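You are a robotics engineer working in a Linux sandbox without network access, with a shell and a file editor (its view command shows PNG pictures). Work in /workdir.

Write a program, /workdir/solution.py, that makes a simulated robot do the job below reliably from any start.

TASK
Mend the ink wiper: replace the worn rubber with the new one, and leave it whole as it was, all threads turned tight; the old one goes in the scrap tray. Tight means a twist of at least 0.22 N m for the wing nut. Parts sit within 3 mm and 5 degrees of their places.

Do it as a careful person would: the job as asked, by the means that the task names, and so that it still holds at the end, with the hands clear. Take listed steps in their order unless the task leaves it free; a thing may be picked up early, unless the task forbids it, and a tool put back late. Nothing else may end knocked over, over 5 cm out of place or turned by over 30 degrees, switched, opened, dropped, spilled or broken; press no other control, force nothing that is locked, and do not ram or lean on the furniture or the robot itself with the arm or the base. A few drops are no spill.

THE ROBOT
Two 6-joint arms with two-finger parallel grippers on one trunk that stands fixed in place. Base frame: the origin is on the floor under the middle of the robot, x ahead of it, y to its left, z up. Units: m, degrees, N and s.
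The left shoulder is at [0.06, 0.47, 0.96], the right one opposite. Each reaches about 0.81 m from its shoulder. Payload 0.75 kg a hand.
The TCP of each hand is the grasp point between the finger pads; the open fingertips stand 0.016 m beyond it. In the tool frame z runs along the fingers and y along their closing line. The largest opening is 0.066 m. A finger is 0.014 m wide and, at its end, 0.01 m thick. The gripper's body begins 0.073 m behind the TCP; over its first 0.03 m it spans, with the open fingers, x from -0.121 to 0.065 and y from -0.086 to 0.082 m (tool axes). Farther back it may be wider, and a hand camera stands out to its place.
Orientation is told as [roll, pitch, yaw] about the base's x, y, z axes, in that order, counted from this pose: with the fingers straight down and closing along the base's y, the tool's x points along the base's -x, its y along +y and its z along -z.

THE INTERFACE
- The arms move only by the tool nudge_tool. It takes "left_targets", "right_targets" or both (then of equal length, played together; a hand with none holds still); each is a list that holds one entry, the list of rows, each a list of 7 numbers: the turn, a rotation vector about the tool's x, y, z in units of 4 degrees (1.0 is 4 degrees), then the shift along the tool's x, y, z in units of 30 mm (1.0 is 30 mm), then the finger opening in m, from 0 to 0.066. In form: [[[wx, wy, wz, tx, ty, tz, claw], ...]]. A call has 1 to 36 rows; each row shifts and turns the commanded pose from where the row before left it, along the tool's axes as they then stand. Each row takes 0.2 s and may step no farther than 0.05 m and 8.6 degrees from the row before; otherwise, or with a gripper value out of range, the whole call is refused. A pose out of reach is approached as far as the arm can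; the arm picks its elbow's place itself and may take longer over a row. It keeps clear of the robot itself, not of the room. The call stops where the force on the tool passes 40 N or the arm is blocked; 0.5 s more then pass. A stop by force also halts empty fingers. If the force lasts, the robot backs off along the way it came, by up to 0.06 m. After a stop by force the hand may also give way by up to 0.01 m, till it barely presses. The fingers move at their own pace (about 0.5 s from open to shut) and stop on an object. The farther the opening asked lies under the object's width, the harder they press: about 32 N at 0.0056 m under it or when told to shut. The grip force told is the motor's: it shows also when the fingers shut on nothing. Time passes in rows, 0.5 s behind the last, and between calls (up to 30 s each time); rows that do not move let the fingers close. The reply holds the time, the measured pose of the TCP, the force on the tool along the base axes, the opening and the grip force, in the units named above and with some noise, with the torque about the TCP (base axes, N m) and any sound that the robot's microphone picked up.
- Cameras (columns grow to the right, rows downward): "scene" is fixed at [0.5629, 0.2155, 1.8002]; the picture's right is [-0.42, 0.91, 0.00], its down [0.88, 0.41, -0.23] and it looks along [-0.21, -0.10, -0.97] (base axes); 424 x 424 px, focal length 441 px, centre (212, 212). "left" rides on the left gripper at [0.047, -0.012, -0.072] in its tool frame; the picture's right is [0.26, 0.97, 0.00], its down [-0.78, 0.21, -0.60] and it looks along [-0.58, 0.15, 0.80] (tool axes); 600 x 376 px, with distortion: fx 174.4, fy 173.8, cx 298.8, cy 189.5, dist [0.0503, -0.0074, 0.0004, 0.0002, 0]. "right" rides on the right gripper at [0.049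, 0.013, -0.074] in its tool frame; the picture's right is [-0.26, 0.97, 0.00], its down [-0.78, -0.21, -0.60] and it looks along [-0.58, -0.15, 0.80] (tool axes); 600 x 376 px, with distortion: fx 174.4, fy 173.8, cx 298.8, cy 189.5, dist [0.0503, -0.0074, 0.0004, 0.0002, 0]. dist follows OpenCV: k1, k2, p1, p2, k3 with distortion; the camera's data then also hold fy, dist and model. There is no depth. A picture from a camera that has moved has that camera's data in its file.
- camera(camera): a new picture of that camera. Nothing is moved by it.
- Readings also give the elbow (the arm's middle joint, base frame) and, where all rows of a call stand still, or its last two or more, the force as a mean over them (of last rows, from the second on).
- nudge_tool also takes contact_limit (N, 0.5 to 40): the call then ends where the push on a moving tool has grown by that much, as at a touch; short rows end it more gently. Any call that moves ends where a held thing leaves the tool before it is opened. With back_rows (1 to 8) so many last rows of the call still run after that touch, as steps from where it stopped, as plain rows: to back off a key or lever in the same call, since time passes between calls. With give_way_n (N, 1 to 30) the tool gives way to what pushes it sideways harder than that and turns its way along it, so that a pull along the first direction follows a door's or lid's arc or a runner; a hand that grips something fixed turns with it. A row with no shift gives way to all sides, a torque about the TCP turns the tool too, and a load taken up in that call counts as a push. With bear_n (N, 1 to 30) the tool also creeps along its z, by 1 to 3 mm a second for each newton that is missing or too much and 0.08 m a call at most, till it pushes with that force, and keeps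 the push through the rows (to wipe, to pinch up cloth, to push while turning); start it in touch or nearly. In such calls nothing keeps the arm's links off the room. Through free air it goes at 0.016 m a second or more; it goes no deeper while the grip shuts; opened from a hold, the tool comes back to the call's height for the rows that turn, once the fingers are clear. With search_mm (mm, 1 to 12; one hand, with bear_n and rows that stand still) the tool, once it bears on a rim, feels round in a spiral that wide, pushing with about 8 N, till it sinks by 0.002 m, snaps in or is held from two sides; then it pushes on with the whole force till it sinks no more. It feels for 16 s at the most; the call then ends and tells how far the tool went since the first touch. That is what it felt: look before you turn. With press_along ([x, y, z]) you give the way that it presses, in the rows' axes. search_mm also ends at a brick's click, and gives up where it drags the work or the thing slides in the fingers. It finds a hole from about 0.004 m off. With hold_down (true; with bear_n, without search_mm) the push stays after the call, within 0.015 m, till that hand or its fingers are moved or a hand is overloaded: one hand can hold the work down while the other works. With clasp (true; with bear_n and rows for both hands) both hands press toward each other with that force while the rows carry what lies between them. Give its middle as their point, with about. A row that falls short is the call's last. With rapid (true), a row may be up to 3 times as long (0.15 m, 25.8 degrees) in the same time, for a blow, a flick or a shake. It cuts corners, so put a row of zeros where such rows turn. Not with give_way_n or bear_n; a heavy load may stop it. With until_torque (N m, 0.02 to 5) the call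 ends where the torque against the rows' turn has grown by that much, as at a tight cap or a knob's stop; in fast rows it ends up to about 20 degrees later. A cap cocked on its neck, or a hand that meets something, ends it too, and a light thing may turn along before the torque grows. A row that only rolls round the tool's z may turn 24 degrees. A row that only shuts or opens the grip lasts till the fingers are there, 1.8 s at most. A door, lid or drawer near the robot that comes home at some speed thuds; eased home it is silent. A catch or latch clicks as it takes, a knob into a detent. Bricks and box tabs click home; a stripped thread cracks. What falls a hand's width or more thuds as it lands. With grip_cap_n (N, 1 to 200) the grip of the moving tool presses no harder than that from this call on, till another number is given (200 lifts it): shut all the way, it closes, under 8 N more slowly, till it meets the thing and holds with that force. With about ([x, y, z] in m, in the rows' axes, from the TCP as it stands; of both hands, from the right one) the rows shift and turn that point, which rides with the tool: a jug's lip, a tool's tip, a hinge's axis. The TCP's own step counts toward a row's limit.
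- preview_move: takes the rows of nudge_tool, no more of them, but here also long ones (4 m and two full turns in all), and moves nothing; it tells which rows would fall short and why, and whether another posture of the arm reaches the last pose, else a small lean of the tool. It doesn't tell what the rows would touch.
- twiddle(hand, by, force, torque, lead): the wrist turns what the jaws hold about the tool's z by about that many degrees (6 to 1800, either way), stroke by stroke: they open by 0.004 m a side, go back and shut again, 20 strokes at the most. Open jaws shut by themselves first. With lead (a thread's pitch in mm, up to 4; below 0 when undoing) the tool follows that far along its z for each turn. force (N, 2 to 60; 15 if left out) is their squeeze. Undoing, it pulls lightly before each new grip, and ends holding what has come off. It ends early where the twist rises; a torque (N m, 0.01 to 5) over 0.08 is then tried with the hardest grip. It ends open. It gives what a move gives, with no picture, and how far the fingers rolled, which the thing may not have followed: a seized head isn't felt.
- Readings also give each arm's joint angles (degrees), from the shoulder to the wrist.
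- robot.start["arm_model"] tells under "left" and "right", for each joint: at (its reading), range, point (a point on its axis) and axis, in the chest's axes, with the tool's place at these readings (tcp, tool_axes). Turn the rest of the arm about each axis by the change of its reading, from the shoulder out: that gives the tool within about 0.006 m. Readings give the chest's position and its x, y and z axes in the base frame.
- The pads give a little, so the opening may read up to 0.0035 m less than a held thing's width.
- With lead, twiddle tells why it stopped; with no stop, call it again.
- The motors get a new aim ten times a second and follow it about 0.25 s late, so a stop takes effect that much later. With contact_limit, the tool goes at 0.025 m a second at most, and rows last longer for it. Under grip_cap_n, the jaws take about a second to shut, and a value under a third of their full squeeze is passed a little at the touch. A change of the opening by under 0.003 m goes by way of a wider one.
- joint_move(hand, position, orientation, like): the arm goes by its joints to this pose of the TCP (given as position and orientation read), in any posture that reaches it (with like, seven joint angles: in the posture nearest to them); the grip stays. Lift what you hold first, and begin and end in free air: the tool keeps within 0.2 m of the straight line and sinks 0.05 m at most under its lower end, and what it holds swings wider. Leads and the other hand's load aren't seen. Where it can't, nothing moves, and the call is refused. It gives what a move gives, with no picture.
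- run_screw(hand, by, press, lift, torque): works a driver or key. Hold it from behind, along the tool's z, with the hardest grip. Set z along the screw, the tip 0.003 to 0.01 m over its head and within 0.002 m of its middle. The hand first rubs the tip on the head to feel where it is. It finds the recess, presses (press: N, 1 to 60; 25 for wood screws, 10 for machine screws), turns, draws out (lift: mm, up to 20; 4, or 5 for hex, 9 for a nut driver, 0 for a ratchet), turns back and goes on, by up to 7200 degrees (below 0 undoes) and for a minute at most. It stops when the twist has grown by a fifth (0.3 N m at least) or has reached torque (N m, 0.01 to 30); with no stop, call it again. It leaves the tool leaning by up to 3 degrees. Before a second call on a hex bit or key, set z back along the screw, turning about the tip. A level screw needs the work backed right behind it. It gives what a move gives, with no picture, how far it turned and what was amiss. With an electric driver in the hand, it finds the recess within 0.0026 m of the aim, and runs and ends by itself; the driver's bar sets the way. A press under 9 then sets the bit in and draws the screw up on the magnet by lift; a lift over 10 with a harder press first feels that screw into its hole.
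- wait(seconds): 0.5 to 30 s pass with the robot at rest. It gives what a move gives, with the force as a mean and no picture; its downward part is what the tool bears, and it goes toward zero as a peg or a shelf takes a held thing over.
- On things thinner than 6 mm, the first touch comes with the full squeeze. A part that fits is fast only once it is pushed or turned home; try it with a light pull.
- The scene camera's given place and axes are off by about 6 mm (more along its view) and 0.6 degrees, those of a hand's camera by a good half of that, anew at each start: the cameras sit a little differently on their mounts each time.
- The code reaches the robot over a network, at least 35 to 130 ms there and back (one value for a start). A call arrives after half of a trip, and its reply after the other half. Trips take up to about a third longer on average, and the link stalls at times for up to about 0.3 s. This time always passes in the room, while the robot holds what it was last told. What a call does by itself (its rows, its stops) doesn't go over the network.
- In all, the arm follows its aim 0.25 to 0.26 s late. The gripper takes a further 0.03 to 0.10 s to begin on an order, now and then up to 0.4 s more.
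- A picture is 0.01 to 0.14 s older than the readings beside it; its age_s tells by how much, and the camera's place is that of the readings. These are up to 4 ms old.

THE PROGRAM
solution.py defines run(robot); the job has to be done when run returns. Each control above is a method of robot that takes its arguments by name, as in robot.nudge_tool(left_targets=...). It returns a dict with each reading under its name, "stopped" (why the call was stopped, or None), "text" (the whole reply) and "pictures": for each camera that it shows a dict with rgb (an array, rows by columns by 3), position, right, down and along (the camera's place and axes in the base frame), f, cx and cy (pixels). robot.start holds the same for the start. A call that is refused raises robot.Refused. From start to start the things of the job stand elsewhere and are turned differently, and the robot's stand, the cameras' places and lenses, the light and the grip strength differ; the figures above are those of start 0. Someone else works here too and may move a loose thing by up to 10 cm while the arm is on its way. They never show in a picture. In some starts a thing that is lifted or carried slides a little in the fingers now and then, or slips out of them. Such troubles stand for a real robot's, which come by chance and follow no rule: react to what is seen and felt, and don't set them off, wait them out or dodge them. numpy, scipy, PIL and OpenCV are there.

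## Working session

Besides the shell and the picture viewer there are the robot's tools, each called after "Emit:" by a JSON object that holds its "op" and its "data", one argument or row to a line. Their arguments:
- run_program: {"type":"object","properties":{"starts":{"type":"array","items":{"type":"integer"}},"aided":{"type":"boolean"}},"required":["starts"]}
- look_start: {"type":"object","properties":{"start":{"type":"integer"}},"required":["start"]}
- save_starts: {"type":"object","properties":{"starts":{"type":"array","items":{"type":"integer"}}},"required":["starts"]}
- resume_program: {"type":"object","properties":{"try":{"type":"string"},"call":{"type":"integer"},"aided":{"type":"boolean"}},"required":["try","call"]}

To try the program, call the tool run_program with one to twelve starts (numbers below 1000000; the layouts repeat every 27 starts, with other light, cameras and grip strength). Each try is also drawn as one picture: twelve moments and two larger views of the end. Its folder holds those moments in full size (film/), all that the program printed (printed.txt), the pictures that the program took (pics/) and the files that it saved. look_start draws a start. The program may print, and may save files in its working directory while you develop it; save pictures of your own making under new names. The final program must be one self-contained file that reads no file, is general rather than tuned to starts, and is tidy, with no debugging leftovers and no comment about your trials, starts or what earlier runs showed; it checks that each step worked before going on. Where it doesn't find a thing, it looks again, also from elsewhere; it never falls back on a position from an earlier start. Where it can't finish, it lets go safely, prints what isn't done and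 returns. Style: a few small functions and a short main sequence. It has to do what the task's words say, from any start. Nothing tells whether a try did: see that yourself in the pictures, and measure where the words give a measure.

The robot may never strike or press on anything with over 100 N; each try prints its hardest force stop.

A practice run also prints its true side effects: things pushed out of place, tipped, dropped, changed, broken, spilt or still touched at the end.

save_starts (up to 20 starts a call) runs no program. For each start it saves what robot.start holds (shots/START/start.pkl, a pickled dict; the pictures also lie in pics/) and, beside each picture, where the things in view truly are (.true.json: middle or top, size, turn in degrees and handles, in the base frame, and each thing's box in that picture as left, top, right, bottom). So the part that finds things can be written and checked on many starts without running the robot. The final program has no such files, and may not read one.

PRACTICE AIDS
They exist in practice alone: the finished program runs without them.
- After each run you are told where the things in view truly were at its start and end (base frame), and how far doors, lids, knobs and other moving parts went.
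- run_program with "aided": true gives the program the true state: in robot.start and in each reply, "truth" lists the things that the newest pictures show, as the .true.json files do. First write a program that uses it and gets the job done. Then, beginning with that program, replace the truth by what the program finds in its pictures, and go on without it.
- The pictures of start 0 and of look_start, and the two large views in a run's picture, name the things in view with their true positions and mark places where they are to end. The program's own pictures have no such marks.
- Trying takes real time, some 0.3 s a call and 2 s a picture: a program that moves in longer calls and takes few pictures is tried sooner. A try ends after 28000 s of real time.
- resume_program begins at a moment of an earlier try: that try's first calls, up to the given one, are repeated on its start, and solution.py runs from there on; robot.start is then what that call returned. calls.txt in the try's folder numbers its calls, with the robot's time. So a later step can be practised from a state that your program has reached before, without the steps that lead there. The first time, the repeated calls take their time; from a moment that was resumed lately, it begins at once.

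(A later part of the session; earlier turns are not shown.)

View /workdir/dev/a.png

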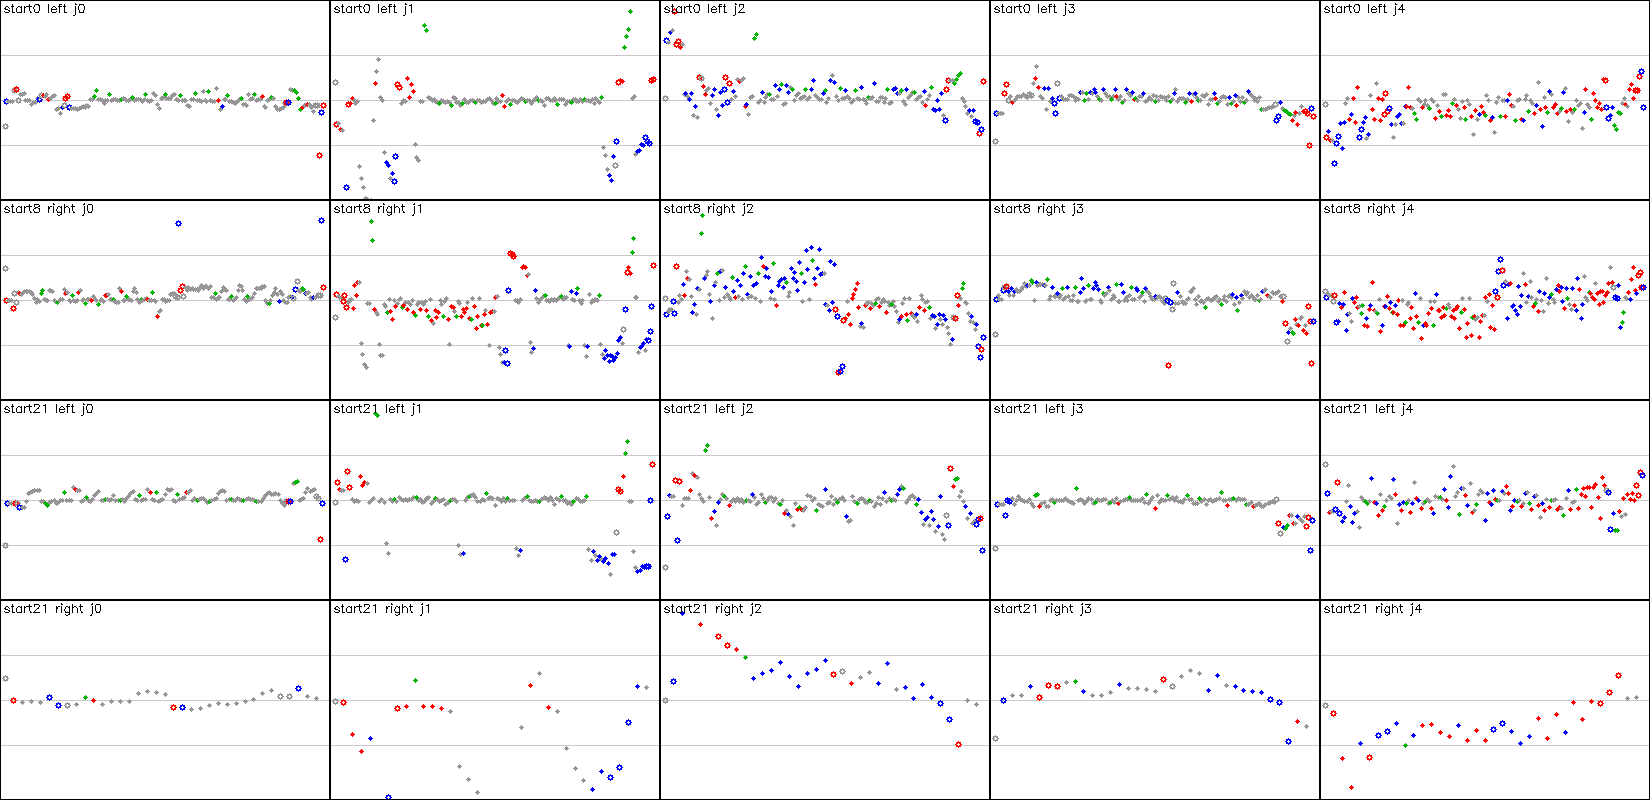

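```bash
cd /workdir/dev && wc -l p*.py z_*.py && cat p1_base.py && cat p3_arm.py
```

```text
   79 p1_base.py
  258 p2_vision.py
   57 p2b_fingers.py
   58 p2c_nut.py
  234 p3_arm.py
  195 p4_bench.py
  132 p5_plan.py
  233 p6_job.py
  138 p7_nuts.py
  105 p8_main.py
    2 z_cfg.py
  142 z_log.py
    6 z_stop.py
 1639 total
"""Mend the ink wiper: nuts off, bar off, worn rubber to the tray, new rubber on, bar on, nuts tight."""
from collections import namedtuple
from itertools import product

import cv2
import numpy as np
from scipy.ndimage import map_coordinates
from scipy.spatial.transform import Rotation

# ---------------------------------------------------------------- frames


def frame(rot=np.eye(3), at=(0, 0, 0)):
    T = np.eye(4)
    T[:3, :3], T[:3, 3] = rot, at
    return T


def shift(x=0, y=0, z=0):
    return frame(at=(x, y, z))


def turn(axes, degrees):
    return frame(Rotation.from_euler(axes, degrees, degrees=True).as_matrix())


def twist(v):
    return frame(Rotation.from_rotvec(v[3:]).as_matrix(), v[:3])


def rotvec(T):
    return Rotation.from_matrix(T[:3, :3]).as_rotvec()


def inv(T):
    return frame(T[:3, :3].T, -T[:3, :3].T @ T[:3, 3])


def apply(T, points):
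    return np.asarray(points) @ T[:3, :3].T + T[:3, 3]


def unit(v):
    return v / np.maximum(np.linalg.norm(v, axis=-1, keepdims=True), 1e-12)


def heading(T):
    return np.degrees(np.arctan2(T[1, 0], T[0, 0]))


def gap(A, B):
    return np.linalg.norm(A[:3, 3] - B[:3, 3])


def angle(A, B):
    return np.degrees(np.linalg.norm(rotvec(inv(A) @ B)))


def wrap(degrees):
    return (degrees + 180) % 360 - 180


def flat(T, height):
    """The level pose at this height that lies under or over a pose."""
    return shift(*T[:2, 3], height) @ turn('z', heading(T))


def blend(A, B, part):
    return frame(A[:3, :3] @ Rotation.from_rotvec(part * rotvec(inv(A) @ B)).as_matrix(),
                 A[:3, 3] + part * (B[:3, 3] - A[:3, 3]))


DOWN = frame(np.diag([-1.0, 1.0, -1.0]))


class Trouble(Exception):
    """A step could not be done."""


# ---------------------------------------------------------------- the arms

OPEN = .066
JOINTS = [0, 1, 3, 4, 5, 6]
NIMBLE = [0, 4, 5]  # the joints with little play: base, wrist pitch and roll
PLAY = np.radians([.08, .75, .4, .1, .2, .1])  # how far a command must lead each joint before it moves
STIFFNESS = np.array([43, 265, 227, 10, 37, 10])  # N m per radian
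WRIST, TIP = .2, .016  # from the wrist to the TCP, and on to the fingertips
SPAN, REACH = .606, .59  # from the shoulder to the wrist: stretched out, and as far as is used
ROLL = 166
CRUISE = BENCH + .085


class Arm:
    """One arm with its camera: kinematics, latest readings, and moves that take up the play of the joints."""

    def __init__(self, robot, side):
        self.robot, self.side = robot, side
        model = robot.start['arm_model'][side]
        chest = frame(np.transpose(robot.start['chest axes']), robot.start['chest position'])
        axes = unit(np.array(model['axis'])[JOINTS] @ chest[:3, :3].T)
        self.signs = np.where([1, 0, 0, 0, 0, 1], np.sign(axes[:, 2]), 1)  # base and roll count anticlockwise
        self.axes, self.zero = axes * self.signs[:, None], np.radians(model['at'])[JOINTS] * self.signs
        self.points = apply(chest, np.array(model['point'])[JOINTS])
        self.shoulder = self.points[1]
        self.tool = chest @ frame(Rotation.from_matrix(np.transpose(model['tool_axes'])).as_matrix(), model['tcp'])
        self.skew, self.offset = np.eye(3), np.zeros(3)  # from the pose as read to the true one
        self.opening, self.anchored, self.calibrated = OPEN, False, False
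        self.held, self.hold = None, None  # what the fingers hold, and its pose in the tool frame
        self.note(robot.start)
        self.command = self.q
        self.mount = inv(self.pose) @ View(robot.start['pictures'][side]).pose

    def forward(self, q):
        """The tool's pose as read at these joint angles, and its Jacobian."""
        T, lines = np.eye(4), []
        for point, axis, change in zip(self.points, self.axes, q - self.zero):
            lines.append((apply(T, point), T[:3, :3] @ axis))
            T = T @ shift(*point) @ twist(np.r_[0, 0, 0, axis * change]) @ shift(*-point)
        T = T @ self.tool
        points, axes = np.swapaxes(lines, 0, 1)
        return T, np.c_[np.cross(axes, T[:3, 3] - points), axes].T

    def solve(self, pose, q):
        """The joint angles for a true pose, found from q on."""
        read = frame(self.skew.T @ pose[:3, :3], pose[:3, 3] - self.offset)
        for _ in range(40):
            T, jacobian = self.forward(q)
            miss = np.r_[read[:3, 3] - T[:3, 3], rotvec(read @ inv(T))]
            if np.abs(miss).max() < 1e-5:
                return q
            step = np.linalg.solve(jacobian.T @ jacobian + 1e-6 * np.eye(6), jacobian.T @ miss)
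            q = q + step * min(1, .3 / np.abs(step).max())
        raise Trouble(f'the {self.side} arm cannot reach {pose[:3, 3].round(2)}')

    def wrist(self, poses):
        """From the shoulder to the wrist, for true poses of the tool."""
        return poses[..., :3, 3] - self.offset - WRIST * poses[..., :3, 2] @ self.skew - self.shoulder

    def roll_for(self, poses):
        """About what the last joint reads at these poses; at 0 the camera is on the shoulder's side."""
        wrist, ahead = self.wrist(poses), -poses[..., :3, 0] @ self.skew
        return wrap(np.degrees(np.arctan2(ahead[..., 1], ahead[..., 0]) - np.arctan2(wrist[..., 1], wrist[..., 0])))

    def rolled(self, pose, roll):
        return pose @ turn('z', self.roll_for(pose) - roll)

    def effort(self, poses):
        """0 at poses where the arm works with ease, more near its limits, and infinite where it should not go."""
        wrist = self.wrist(poses) + (0, 0, .03)
        length = np.linalg.norm(wrist, axis=-1)
        dip = np.arccos(np.minimum(length / SPAN, 1)) - np.arcsin(wrist[..., 2] / length)
        straight = (unit(wrist[..., :2]) * poses[..., :2, 2]).sum(-1) * np.cos(dip) - poses[..., 2, 2] * np.sin(dip)
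        roll = np.abs(self.roll_for(poses)) + np.degrees(np.arccos(np.minimum(-poses[..., 2, 2], 1))) / 2
        return np.where((length < REACH) & (straight < .94) & (roll < ROLL),
                        np.maximum(length - .56, 0) * 40 + np.maximum(roll - 130, 0) / 60, np.inf)

    def toward(self, pose, height):
        """The pose at this height over another, drawn toward the shoulder as far as the reach asks."""
        pose = shift(z=height - pose[2, 3]) @ pose
        wrist = self.wrist(pose)
        excess = np.linalg.norm(wrist[:2]) - np.sqrt((REACH + .006) ** 2 - wrist[2] ** 2)
        return shift(*-unit(wrist[:2]) * max(excess, 0)) @ pose

    @property
    def aside(self):
        return shift(.26, .52 * np.sign(self.shoulder[1]), 1.02) @ turn('z', 20 * np.sign(self.shoulder[1])) @ DOWN

    @property
    def pose(self):
        return frame(self.skew @ self.read[:3, :3], self.read[:3, 3] + self.offset)

    @property
    def load(self):
        return self.held.weight if self.held else 0

    @property
    def roll(self):
        return np.degrees(self.q[5])

    def anchor(self, seen, known):
        """Correct the readings so that a thing seen at one pose comes to lie at the other."""
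        true = known @ inv(seen) @ self.pose
        self.skew, self.offset = true[:3, :3] @ self.read[:3, :3].T, true[:3, 3] - self.read[:3, 3]

    def strain(self, force):
        """By how much the joints give under this downward force on the tool."""
        return self.forward(self.q)[1][2] * force / STIFFNESS

    def note(self, reply):
        self.reply, side = reply, self.side
        self.read = shift(*reply[side + '_position']) @ turn('xyz', reply[side + '_orientation']) @ DOWN
        self.width = reply[side + '_width']
        self.q = self.solve(self.pose, np.radians(reply[side + '_joint angles'])[JOINTS] * self.signs)

    def send(self, commands, opening=None, **options):
        """Play a chain of joint commands, one row each; tell whether a torque limit ended it."""
        self.opening = self.opening if opening is None else opening
        aims = [self.forward(q)[0] for q in [self.command, *commands]]
        steps = [inv(a) @ b for a, b in zip(aims, aims[1:])]
        rows = [[*(np.degrees(rotvec(s)) / 4).tolist(), *(s[:3, 3] / .03).tolist(), float(self.opening)] for s in steps]
        for first in range(0, len(rows), 36):
            self.note(self.robot.nudge_tool(**{self.side + '_targets': [rows[first:first + 36]]}, **options))
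            self.command = commands[first:first + 36][-1]
            if stopped := self.reply['stopped']:
                self.command = self.q
                if 'until_torque' not in options:
                    raise Trouble(f'the {self.side} arm was stopped: {stopped}')
                return True
        return False

    def go(self, target, opening=None, pace=.03):
        """Move in a straight line, rolling the wrist the way that its range allows."""
        first, sag = self.pose, self.strain(self.load)
        roll = self.roll + wrap(self.roll_for(first) - self.roll) - self.roll_for(target)
        last = target @ turn('z', -roll)
        count = int(max(gap(first, last) / pace, angle(first, last) / 6, (angle(first, last) + abs(roll)) / 7.5)) + 1
        q, lead, commands = self.q, np.clip(self.command - self.q - sag, -PLAY, PLAY), []
        for part in np.arange(1, count + 1) / count:
            before, q = q, self.solve(blend(first, last, part) @ turn('z', part * roll), q)
            q[5] = np.clip(q[5], -3, 3)
            lead = np.clip(lead + 4 * (q - before), -PLAY, PLAY)
            commands.append(q + lead + sag)
        self.send([(self.command + commands[0]) / 2, *commands, commands[-1]], opening)

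    def travel(self, target, opening=None, height=CRUISE):
        """Go to a pose by way of a height that clears everything on the bench."""
        if gap(self.pose, shift(*target[:2, 3], self.pose[2, 3])) > .01 or angle(self.pose, target) > 10:
            if self.pose[2, 3] < height - .008:
                self.go(self.toward(self.pose, height), pace=.02)
            if target[2, 3] < height - .008:
                self.go(self.toward(target, height), opening)
        self.go(target, opening)

    def aim(self, goal):
        """The tool's pose that puts what it holds at a level goal, leaning as it does now."""
        held = self.pose @ self.hold
        return goal @ inv(flat(held, held[2, 3])) @ self.pose

    def miss(self, target):
        """How far the tool is off a pose, in x, y and heading."""
        return np.r_[target[:2, 3] - self.pose[:2, 3], rotvec(target @ inv(self.pose))[2]]

    def steer(self, target, rise=0):
        """One small step: the stiff joints make the rise, and the nimble ones bring the tool over the target."""
        jacobian, sag = self.forward(self.q)[1], self.strain(self.load)
        step = np.linalg.solve(jacobian, [0, 0, rise, 0, 0, 0])
        step[NIMBLE] += np.linalg.solve(jacobian[np.ix_([0, 1, 5], NIMBLE)], self.miss(target))
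        way = np.where(step < 0, -1, 1)
        lead = (self.command - self.q - sag) * way
        lead = np.where(np.isin(range(6), NIMBLE), np.clip(lead, -2 * PLAY, 2 * PLAY), lead if rise else 0)
        lead = np.maximum(lead, np.minimum(lead + 5 * np.abs(step), PLAY))
        command = self.q + step + lead * way + sag
        count = int(np.abs(command - self.command).max() / .07) + 1
        self.send([self.command + (command - self.command) * (k + 1) / count for k in range(count)])

    def centre(self, target, within=.0004):
        for _ in range(4):
            if (np.abs(self.miss(target)) < (within, within, 15 * within)).all():
                break
            self.steer(target)

    def creep(self, target, pace=.003):
        """Rise or sink to a pose in small steps; tell whether the tool came down on something before it."""
        way, push = np.sign(target[2, 3] - self.pose[2, 3]), 0
        while (left := (target[2, 3] - self.pose[2, 3]) * way) > .0007:
            before, step = self.pose[2, 3], np.clip(left, .0015, pace)
            self.steer(target, step * way)
            push = max(0, push + step - 1.5 * (self.pose[2, 3] - before) * way)
            if way < 0 and push > .0045:
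                return True
            if push > .02:
                raise Trouble(f'something holds the {self.side} hand down')
        return False

    def bearing(self, force):
        """The command that presses down with this force from where the tool stands, or lets it rest."""
        give = self.strain(force)
        return self.q - give - np.sign(give) * PLAY * (0, 1, 1, 0, 0, 0) + self.strain(self.load)

    def press(self, force):
        self.send([self.bearing(force)] * (2 if force else 1))

    def grip(self, opening):
        """Take all push off the tool, then shut or open the fingers."""
        self.held = None
        self.press(0)
        self.send([self.command], opening)

    def spin(self, roll, opening, pace=22, **options):
        """Set the fingers, then roll the last joint to this angle; tell whether a torque limit ended that."""
        rolls = np.linspace(self.command[5], np.radians(roll), int(abs(roll - self.roll) / (pace - 1)) + 2)
        return self.send([np.r_[self.command[:5], r] for r in rolls], opening, **options)

    def face(self, target, opening):
        """Roll the last joint till the tool is turned like this pose."""
        self.spin(self.roll + self.roll_for(target) - self.roll_for(self.pose), opening)

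    def look(self):
        view = View(self.robot.camera(camera=self.side)['pictures'][self.side])
        view.pose = self.pose @ self.mount
        mask_fingers(view, self.pose, self.width)
        return view

    def calibrate(self):
        """Find where the camera sits, by the fingers at three openings."""
        shots = []
        for opening in (.025, .045, OPEN):
            self.send([self.command] * 2, opening)
            shots.append((self.look(), self.width))
            shots[-1][0].clear[:] = 1
        mount, share = find_mount(shots, self.mount)
        if share > .6:
            self.mount, self.calibrated = mount, True
```

```bash
cd /workdir/dev && cat p2_vision.py p2b_fingers.py p2c_nut.py
```

```text
# ---------------------------------------------------------------- the parts, as boxes
# Each has x along its length, y toward the handle's grip, and its origin underneath, between the studs.

Box = namedtuple('Box', 'low high stuff radius hole', defaults=(0.0, 0.0))
BENCH = 0.75
STUD, STUD_TOP = 0.055, 0.033
BED, THICK = 0.010, 0.008
SEATED, FREE, PITCH = 0.026, 0.032, 0.001  # a nut's height when tight and when off its thread
HANDLE = [Box((-.09, -.0135, 0), (.09, .031, BED), 'wood'),
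          Box((-.09, .014, BED), (-.02, .031, .018), 'wood'),
          Box((.02, .014, BED), (.09, .031, .018), 'wood'),
          Box((-.09, .031, 0), (.09, .061, .028), 'wood', radius=.005),
          *(Box((x - .003, -.003, BED), (x + .003, .003, STUD_TOP), 'stud') for x in (-STUD, STUD))]
WORN = [Box((-.09, -.0365, 0), (.09, .0135, THICK), 'worn')]
NEW = [Box((-.09, -.0365, 0), (.09, .0135, THICK), 'new', hole=.0035)]
BAR = [Box((-.09, -.013, 0), (.09, .013, THICK), 'steel', hole=.0035)]
NUT = [Box((-.016, -.016, 0), (.016, .016, .02), 'nut')]
TRAY = [Box((-.115, -.055, 0), (.115, .055, .004), 'red'),
        *(Box((-.115, y - .002, 0), (.115, y + .002, .03), 'red') for y in (-.053, .053)),
        *(Box((x - .002, -.055, 0), (x + .002, .055, .03), 'red') for x in (-.113, .113))]
BOARD = [Box((-.11, -.08, 0), (.11, .08, .008), 'bench'),
         *(Box((x - .0055, -.053, .008), (x + .0055, .053, .018), 'ridge') for x in (-.076, .076))]
RING = np.array([(np.cos(a), np.sin(a), 0) for a in np.arange(16) * np.pi / 8])
UNDRAWN = ('stud', 'nut')  # their boxes only hide what is behind them
# Rough colour of the top and of the sides.
COLOURS = {'bench': [(115, 112, 108)] * 2, 'wood': [(220, 155, 100), (120, 80, 45)],
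           'worn': [(245, 150, 55), (140, 70, 20)], 'new': [(80, 165, 105), (40, 95, 58)],
           'steel': [(235, 230, 228), (115, 100, 90)], 'red': [(200, 80, 75), (130, 40, 40)],
           'ridge': [(240, 200, 150), (140, 100, 60)], 'stud': [(np.nan,) * 3] * 2, 'nut': [(200, np.nan, 40)] * 2}


def placed(boxes, x=0, y=0, z=0):
    return [b._replace(low=np.add(b.low, (x, y, z)), high=np.add(b.high, (x, y, z))) for b in boxes]


# ---------------------------------------------------------------- pictures


class View:
    """A picture with its lens, and with the camera's place in the base frame."""

    def __init__(self, picture):
        self.rgb = picture['rgb'].astype(np.float32)
        self.focal = np.array([picture['f'], picture.get('fy', picture['f'])])
        self.centre = np.array([picture['cx'], picture['cy']])
        self.dist = np.array(picture.get('dist', np.zeros(5)), float)
        axes = np.array([picture['right'], picture['down'], picture['along']]).T
        self.pose = frame(Rotation.from_matrix(axes).as_matrix(), picture['position'])
        self.clear = np.ones(self.rgb.shape[:2], np.float32)

    def pixels(self, points):
        """Where points of the base frame show."""
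        p = apply(inv(self.pose), points)
        x, y = (p[..., i] / np.maximum(p[..., 2], 1e-3) for i in (0, 1))
        k1, k2, p1, p2, k3 = self.dist
        r = np.minimum(x * x + y * y, 6)
        g = 1 + r * (k1 + r * (k2 + r * k3))
        bent = [x * g + 2 * p1 * x * y + p2 * (r + 2 * x * x), y * g + p1 * (r + 2 * y * y) + 2 * p2 * x * y]
        return np.stack(bent, -1) * self.focal + self.centre

    def rays(self, pixels):
        lens = np.array([[self.focal[0], 0, self.centre[0]], [0, self.focal[1], self.centre[1]], [0, 0, 1]])
        flat = cv2.undistortPointsIter(np.asarray(pixels, float).reshape(-1, 1, 2), lens, self.dist,
                                       None, None, (cv2.TERM_CRITERIA_COUNT, 12, 0)).reshape(-1, 2)
        return unit(np.c_[flat, np.ones(len(flat))] @ self.pose[:3, :3].T)

    def on_plane(self, pixels, plane):
        """Where these pixels lie on the x-y plane of a frame, in that frame."""
        eye, rays = apply(inv(plane), self.pose[:3, 3]), self.rays(pixels) @ plane[:3, :3]
        return eye - rays * (eye[2] / rays[:, 2:])

    def shows(self, pixels):
        return sample(self.clear, pixels) > .99


def sample(image, pixels):
    if image.ndim == 3:
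        return np.stack([sample(image[..., c], pixels) for c in range(image.shape[2])], -1)
    return map_coordinates(image, [pixels[..., 1], pixels[..., 0]], order=1)


def cast(bodies, eye, rays):
    """The distance at which each ray meets a box of these (boxes, pose) pairs, and the colour there."""
    far = np.full(len(rays), np.inf)
    colour = np.tile(np.array(COLOURS['bench'][0], float), (len(rays), 1))
    for boxes, pose in bodies:
        start, ways = apply(inv(pose), eye), rays @ pose[:3, :3] + 1e-12
        for box in boxes:
            a = (np.add(box.low, .3 * box.radius) - start) / ways
            b = (np.subtract(box.high, .3 * box.radius) - start) / ways
            entry = np.minimum(a, b)
            near = entry.max(1)
            hit = (near > 0) & (near < np.maximum(a, b).min(1)) & (near < far)
            far[hit] = near[hit]
            colour[hit] = np.array(COLOURS[box.stuff], float)[(entry.argmax(1)[hit] != 2).astype(int)]
            x, y, _ = (start + ways * near[:, None]).T
            colour[hit & (np.hypot(np.abs(x) - STUD, y) < box.hole)] = 40
    return far, colour


def box_edges(box, eye, spacing):
    """Points along the edges of a box that face the eye, each with its edge's direction."""
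    corners = np.array([np.add(box.low, box.radius), np.subtract(box.high, box.radius)])
    faces = np.array([eye < corners[0], eye > corners[1]])
    for x in (-STUD, STUD) if box.hole else ():
        yield np.c_[RING * box.hole + (x, 0, box.high[2]), np.roll(RING, 4, 0)]
    for axis in range(3):
        i, j = (axis + 1) % 3, (axis + 2) % 3
        along = np.arange(corners[0, axis] + .002, corners[1, axis] - .0015, spacing / (1 if axis == 0 else 2))
        for a, b in ((0, 0), (0, 1), (1, 0), (1, 1)):
            seen = int(faces[a, i]) + int(faces[b, j])
            if seen == 0 or (seen == 2 and box.radius) or not len(along):
                continue
            points, way, out = np.zeros((len(along), 3)), np.eye(3)[axis], np.zeros(3)
            points[:, axis], points[:, i], points[:, j] = along, corners[a, i], corners[b, j]
            out[i], out[j] = 2 * a - 1, 2 * b - 1
            side = unit(np.cross(way, points[0] - eye))
            yield np.c_[points + box.radius * side * np.sign(side @ out), np.tile(way, (len(along), 1))]


def across(view, points, ways):
    """The pixels of edge points, and the direction across each edge in the picture."""
    pixels = view.pixels(points)
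    run = unit(view.pixels(points + 1e-4 * ways) - pixels)
    return pixels, np.c_[run[:, 1], -run[:, 0]]


def expected_edges(view, boxes, pose, others):
    """The visible edge points of a body, the change of colour across each, and how far it stands alone."""
    eye, bodies = view.pose[:3, 3], [(boxes, pose), *others]
    found = np.vstack([e for box in boxes if box.stuff not in UNDRAWN
                       for e in box_edges(box, apply(inv(pose), eye), .003)])
    points = apply(pose, found[:, :3])
    pixels, normals = across(view, points, found[:, 3:] @ pose[:3, :3].T)
    free = cast(bodies, eye, unit(points - eye))[0] > np.linalg.norm(points - eye, axis=1) - .002
    free &= view.shows(pixels - 3 * normals) & view.shows(pixels + 3 * normals)
    found, pixels, normals = found[free], pixels[free], normals[free]
    if not len(found):
        return found[:, :3], normals, np.zeros((0, 3)), np.zeros(0)
    a, b, c, d = (cast(bodies, eye, view.rays(pixels + k * normals))[1] for k in (-3, -1.2, 1.2, 3))
    keep = np.abs(c - b).sum(1) > 1
    alone = np.where(np.abs(a - b).sum(1) + np.abs(d - c).sum(1) < 1, 1, .4)
    return found[keep, :3], normals[keep], (c - b)[keep], alone[keep]


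def snap(view, pixels, normals, change, reach):
    """The offset from each pixel to the likeliest step of the expected kind, and whether there is one."""
    probe = change - .8 * change.mean(1, keepdims=True)
    probe /= (probe * change).sum(1, keepdims=True)
    steps = np.arange(-reach - 2, reach + 2.01, .5)
    profile = (sample(view.rgb, pixels[:, None] + normals[:, None] * steps[:, None]) * probe[:, None]).sum(2)
    rise, steps = profile[:, 4:] - profile[:, :-4], steps[2:-2]
    peak = (rise[:, 1:-1] >= rise[:, :-2]) & (rise[:, 1:-1] > rise[:, 2:])
    score = np.where(peak, rise[:, 1:-1] * np.exp(-.5 * (steps[1:-1] / reach) ** 2), 0)
    n, k = np.arange(len(pixels)), score.argmax(1) + 1
    a, b, c = rise[n, k - 1], rise[n, k], rise[n, k + 1]
    offset = steps[k] + .25 * (a - c) / np.minimum(a - 2 * b + c, -1e-9)
    return offset, (score.max(1) > .12) & view.shows(pixels + normals * offset[:, None])


def settle(misses, scatter, weights, scale, x):
    """Robust least squares for a small twist x, kept near zero by its likely scatter."""
    for _ in range(4):
        miss = misses(x)
        slope = np.stack([(misses(x + d) - miss) / 1e-6 for d in 1e-6 * np.eye(len(x))], 1)
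        w = weights / (1 + (miss / scale) ** 2) ** 2 / max(scale, 1) ** 2
        normal = slope.T @ (slope * w[:, None]) + np.diag(1 / np.square(scatter))
        x = x - np.linalg.solve(normal, slope.T @ (w * miss) + x / np.square(scatter))
    return x, misses(x), np.sqrt(np.diag(np.linalg.inv(normal)))


Fit = namedtuple('Fit', 'pose share count doubt')


def fit_edges(view, boxes, guess, others=(), scatter=(.01, .01, .01, .1, .1, .1)):
    """Refine a body's pose by its edges; share tells how many of them were met."""
    x = np.zeros(6)
    for reach in (8, 8, 6, 4, 3, 2, 2):
        points, normals, change, alone = expected_edges(view, boxes, guess @ twist(x), others)
        if len(points) < 12:
            return Fit(guess, 0, 0, np.ones(6))
        pixels = view.pixels(apply(guess @ twist(x), points))
        offset, met = snap(view, pixels, normals, change, reach)
        pixels += normals * offset[:, None]
        x, miss, doubt = settle(lambda v: ((view.pixels(apply(guess @ twist(v), points)) - pixels) * normals).sum(1),
                                scatter, met * alone, reach / 2.5, x)
    good = met & (np.abs(miss) < 1)
    return Fit(guess @ twist(x), (good * alone).sum() / alone.sum(), int(good.sum()), doubt)


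def plan(view, plane, half, grain):
    """The picture as seen from straight above a plane (rows along its y), and where it is known."""
    x, y = np.meshgrid(*(np.arange(-h, h + grain / 2, grain) for h in np.broadcast_to(half, 2)))
    points = apply(plane, np.stack([x, y, 0 * x], -1))
    pixels = view.pixels(points)
    ahead = unit(points - view.pose[:3, 3]) @ view.pose[:3, 2] > .4
    return sample(view.rgb, pixels), view.shows(pixels) & ahead


def kinds(rgb, known, grain):
    """Masks of the colours that matter, judged against the grey of the bench."""
    level = rgb.mean(-1)
    dull = known & (np.ptp(rgb, axis=-1) < .3 * level) & (level > 30) & (level < 200)
    grey = np.median(rgb[dull], 0) if dull.sum() > 30 else np.full(3, 110.)
    r, g, b = np.moveaxis(rgb * grey.mean() / grey, -1, 0)
    warm = (r - b > .2 * r + 8) & (g - b > .28 * (r - b)) & (r > .9 * g)
    ground = cv2.morphologyEx(r, cv2.MORPH_OPEN, np.ones((int(.011 / grain) * 2 + 1,) * 2))
    masks = {'ridge': (r > 1.2 * ground + 8) & (r > 1.05 * b) & (g > .72 * r) & (g < 1.05 * r),
             'wood': warm, 'worn': warm, 'new': g - np.maximum(r, .9 * b) > .14 * g + 4,
             'red': (r - b > .25 * r + 8) & ~warm & (r > 1.3 * g),
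             'steel': (level > min(1.35 * grey.mean(), 225)) & (np.abs(r - b) < .2 * r + 8) & (g < 1.1 * r)}
    return {name: mask & known for name, mask in masks.items()}


def stencil(boxes, degrees, grain):
    """For each stuff, where a turned body shows it from above; 'rim' is a band around the body."""
    n = int(.125 / grain)
    x, y = np.meshgrid(*[np.arange(-n, n + 1) * grain] * 2)
    p = np.stack([x, y], -1) @ turn('z', degrees)[:2, :2]
    tops, rim = {}, np.zeros(x.shape, bool)
    for box in sorted(boxes, key=lambda b: b.high[2]):
        outside = np.maximum(box.low[:2] - p, p - box.high[:2]).max(-1)
        tops = {stuff: mask & (outside > 0) for stuff, mask in tops.items()}
        tops[box.stuff] = tops.get(box.stuff, False) | (outside <= 0)
        rim |= outside < .01
    return tops, rim & ~np.any(list(tops.values()), 0)


def search(view, boxes, plane, reach, swing, grain=.002):
    """Slide and turn a body's outline over a plane to where the colours match; the pose and the match."""
    boxes = [b for b in boxes if b.stuff not in (*UNDRAWN, 'bench')]
    height = max(b.high[2] for b in boxes) - .002
    rgb, known = plan(view, plane @ shift(z=height), np.add(reach, int(.125 / grain) * grain), grain)
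    masks, best = kinds(rgb, known, grain), (-1, None)
    coloured = np.any([masks[b.stuff] for b in boxes if b.stuff != 'steel'] or [masks['steel']], 0)
    for degrees in np.arange(-swing, swing + 1, 4.0):
        tops, rim = stencil(boxes, degrees, grain)
        layers = [(1. * masks[stuff] - (known & ~masks[stuff] & ~masks['new']), top) for stuff, top in tops.items()]
        layers.append((-1. * coloured, rim))
        score = sum(cv2.matchTemplate(a.astype(np.float32), b.astype(np.float32), cv2.TM_CCORR) for a, b in layers)
        row, column = np.unravel_index(score.argmax(), score.shape)
        x, y = (np.array([column, row]) - (np.array(score.shape[::-1]) - 1) / 2) * grain
        match = score.max() / sum(top.sum() for top in tops.values())
        if match > best[0]:
            best = match, plane @ shift(x, y) @ turn('z', degrees)
    return best[1], best[0]


def right_way_round(view, pose):
    """Of the two ways that a rubber may lie in its outline, the one that has its holes on the dark spots."""
    level = cv2.GaussianBlur(view.rgb[..., 1], (0, 0), .7)
    patch = np.vstack([RING * r for r in (0, .002, .004, .006)])

    def darkness(way):
        around = [sample(level, view.pixels(apply(way, patch + (x, 0, THICK)))) + 1 for x in (-STUD, STUD)]
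        return sum(1 - a.min() / np.median(a[-16:]) for a in around if a.min() > 1)

    return max(pose, pose @ shift(y=NEW[0].low[1] + NEW[0].high[1]) @ turn('z', 180), key=darkness)
# ---------------------------------------------------------------- the fingers in the hand's own pictures
# Points of one finger in the tool frame, in mm, with y counted from its pad.

FINGER_EDGES = [((-.8, 0, 16), (6.8, 0, 16), (0, 0, 1), 8),  # from, to, outward, samples
                ((-2.8, .2, 13.7), (-22.4, 5.5, -41.5), (-1, 0, 0), 24),
                ((8.4, 2.8, 13.8), (13.5, 13.9, -11.5), (1, 0, 0), 14)]
FINGER_HULLS = [[(-2.5, 0, 16.5), (8.5, 0, 16.5), (8.5, 2.5, 16.5), (14, 15, -11), (-23, 5, -42), (-23, 20, -42),
                 (15, 0, -30), (15, 20, -30)],
                [(x, y, z) for y in (14, 46) for x, z in ((5, -12), (14, -16), (18, -23), (19, -31), (-23, -45))],
                [(x, y, z) for y in (0, 46) for x, z in ((15, -30), (-23, -42), (-23, -75), (15, -58))]]


def both_fingers(points, width):
    points = np.asarray(points) / 1000 + (0, .508 * width - .0001, 0)
    return points, points * (1, -1, 1)


def finger_edges(view, width):
    """Outline points of the fingers, their pixels, and the outward directions there (view in the tool frame)."""
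    line = np.vstack([np.linspace(a, b, n) for a, b, _, n in FINGER_EDGES])
    ways = np.vstack([np.tile(np.subtract(b, a), (n, 1)) for a, b, _, n in FINGER_EDGES])
    outward = np.vstack([np.tile(out, (n, 1)) for _, _, out, n in FINGER_EDGES * 2])
    points = np.vstack(both_fingers(line, width))
    pixels, normals = across(view, points, unit(np.vstack([ways, ways * (1, -1, 1)])))
    sense = np.sign(((view.pixels(points + 1e-4 * outward) - pixels) * normals).sum(1, keepdims=True))
    return points, pixels, normals * sense


def find_mount(shots, told):
    """The camera's true pose on the hand, from (view, finger opening) pairs; and the share of edges met."""
    offsets = np.stack(np.meshgrid(*[np.arange(-.0135, .014, .0015)] * 3), -1).reshape(-1, 1, 3)
    score = 0
    for view, width in shots:
        view.pose = told
        points, _, normals = finger_edges(view, width)
        level, pixels = np.log(cv2.GaussianBlur(view.rgb.max(2), (0, 0), 1.5) + 20), view.pixels(points - offsets)
        score += np.minimum(sample(level, pixels + 3 * normals) - sample(level, pixels - 3 * normals), .5).sum(1)
    guess, x = shift(*offsets[score.argmax(), 0]) @ told, np.zeros(6)
    for reach in (5, 4, 3, 2, 2):
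        marks, met = [], []
        for view, width in shots:
            view.pose = guess @ twist(x)
            points, pixels, normals = finger_edges(view, width)
            offset, seen = snap(view, pixels, normals, np.full((len(points), 3), 70.), reach)
            pixels += normals * offset[:, None]
            marks.append((view, points, pixels, normals))
            met.extend(seen & (sample(view.rgb, pixels - 2.5 * normals).max(1) < 120))
        x, miss, _ = settle(lambda v: np.concatenate([((w.pixels(apply(w.pose @ inv(guess @ twist(v)), p)) - q) * n).sum(1)
                                                      for w, p, q, n in marks]),
                            np.repeat([.004, .006], 3), 4. * np.array(met), reach / 4, x)
    return guess @ twist(x), np.mean(np.array(met) & (np.abs(miss) < .7))


def mask_fingers(view, tool, width):
    for hull in FINGER_HULLS:
        for points in both_fingers(hull, width):
            cv2.fillConvexPoly(view.clear, cv2.convexHull(view.pixels(apply(tool, points)).round().astype(np.int32)), 0)
# ---------------------------------------------------------------- a wing nut, by its outline
# Its origin is under the hub, and its x runs along the wings.

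WING = np.array([(r, y, z) for r, z in ((4, 4.5), (7, 8), (11, 20), (16, 18.7), (16, 12), (13.6, 7.7))
                 for y in (-1.5, 1.5)]) / 1000
NUT_HULLS = [np.vstack([RING * .0073 + (0, 0, z) for z in (.0016, .0092)]), WING, WING * (-1, 1, 1)]
NUT_HOLE = RING * .0024 + (0, 0, .008)


def grid(shape):
    return np.mgrid[:shape[0], :shape[1]][::-1].reshape(2, -1).T


def brass(view, pose, reach, others):
    """Around a place: the corner pixel, and +1 where brass shows, -1 where not, 0 where that cannot be told."""
    around = view.pixels(apply(pose, np.vstack([RING * (reach + .024) + (0, 0, z) for z in (-.004, .028)])))
    low = np.clip(around.min(0), 0, np.subtract(view.clear.shape[::-1], 8)).astype(int)
    high = np.clip(around.max(0), low + 8, view.clear.shape[::-1]).astype(int)
    window = np.s_[low[1]:high[1], low[0]:high[0]]
    r, g, b = np.moveaxis(view.rgb[window], -1, 0)
    behind = cast(others, view.pose[:3, 3], view.rays(grid(r.shape) + low))[1]
    wood, orange = (cv2.dilate(1. * (behind[:, 0] > k * behind[:, 2]).reshape(r.shape), np.ones((5, 5))) for k in (1.5, 4))
    votes = np.clip((np.minimum(r, g) - b) / (.12 * g + 18) - 1 - wood, np.where(g > 245, -.3, -1), 1)
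    return low, (votes * view.clear[window] * (1 - wood / 2) * (1 - orange)).astype(np.float32)


def nut_outline(view, pose, low, shape, zoom=1):
    image = np.zeros(shape, np.uint8)
    for hull, ink in (*((h, 1) for h in NUT_HULLS), (NUT_HOLE, 0)):
        corners = ((view.pixels(apply(pose, hull)) - low + .5) * zoom - .5) * 16
        cv2.fillConvexPoly(image, cv2.convexHull(corners.round().astype(np.int32)), ink, shift=4)
    return image


def fit_nut(view, guess, reach, swing, others, free=(0, 1, 5)):
    """Slide and turn a nut on its plane, then trim the free parts of its pose; share tells how well it matches."""
    low, votes = brass(view, guess, reach, others)
    spots = np.vstack([view.on_plane(grid(votes.shape) + low, guess), np.zeros(3)])
    spots = spots[np.hypot(*spots[:, :2].T) <= reach]
    pixels, (top, start) = view.pixels(apply(guess, spots)) - low, (-np.inf, guess)
    for degrees in np.arange(-swing, swing + 1, 10):
        outline = nut_outline(view, guess @ turn('z', degrees), view.pixels(guess[:3, 3]) - 60, (121, 121))
        score = sample(cv2.filter2D(votes, -1, outline.astype(np.float32), borderType=cv2.BORDER_CONSTANT), pixels)
        if score.max() > top:
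            top, start = score.max(), guess @ shift(*spots[score.argmax()]) @ turn('z', degrees)
    fine = cv2.resize(votes, None, fx=4, fy=4)

    def overlap(v):
        return (fine * nut_outline(view, start @ twist(v), low, fine.shape, 4)).sum() / 16

    x, steps = np.zeros(6), np.diag([.001] * 3 + [.08] * 3)[list(free)]
    top = overlap(x)
    for size in (2, 2, 1, 1, 1, .5, .5, .25, .25, .12, .12):
        for step in np.vstack([steps, -steps]) * size:
            if (value := overlap(x + step)) > top:
                top, x = value, x + step
    area = nut_outline(view, start @ twist(x), view.pixels(start[:3, 3]) - 60, (484, 484), 4).sum() / 16
    return Fit(start @ twist(x), top / max(area, 1), top, None)
```

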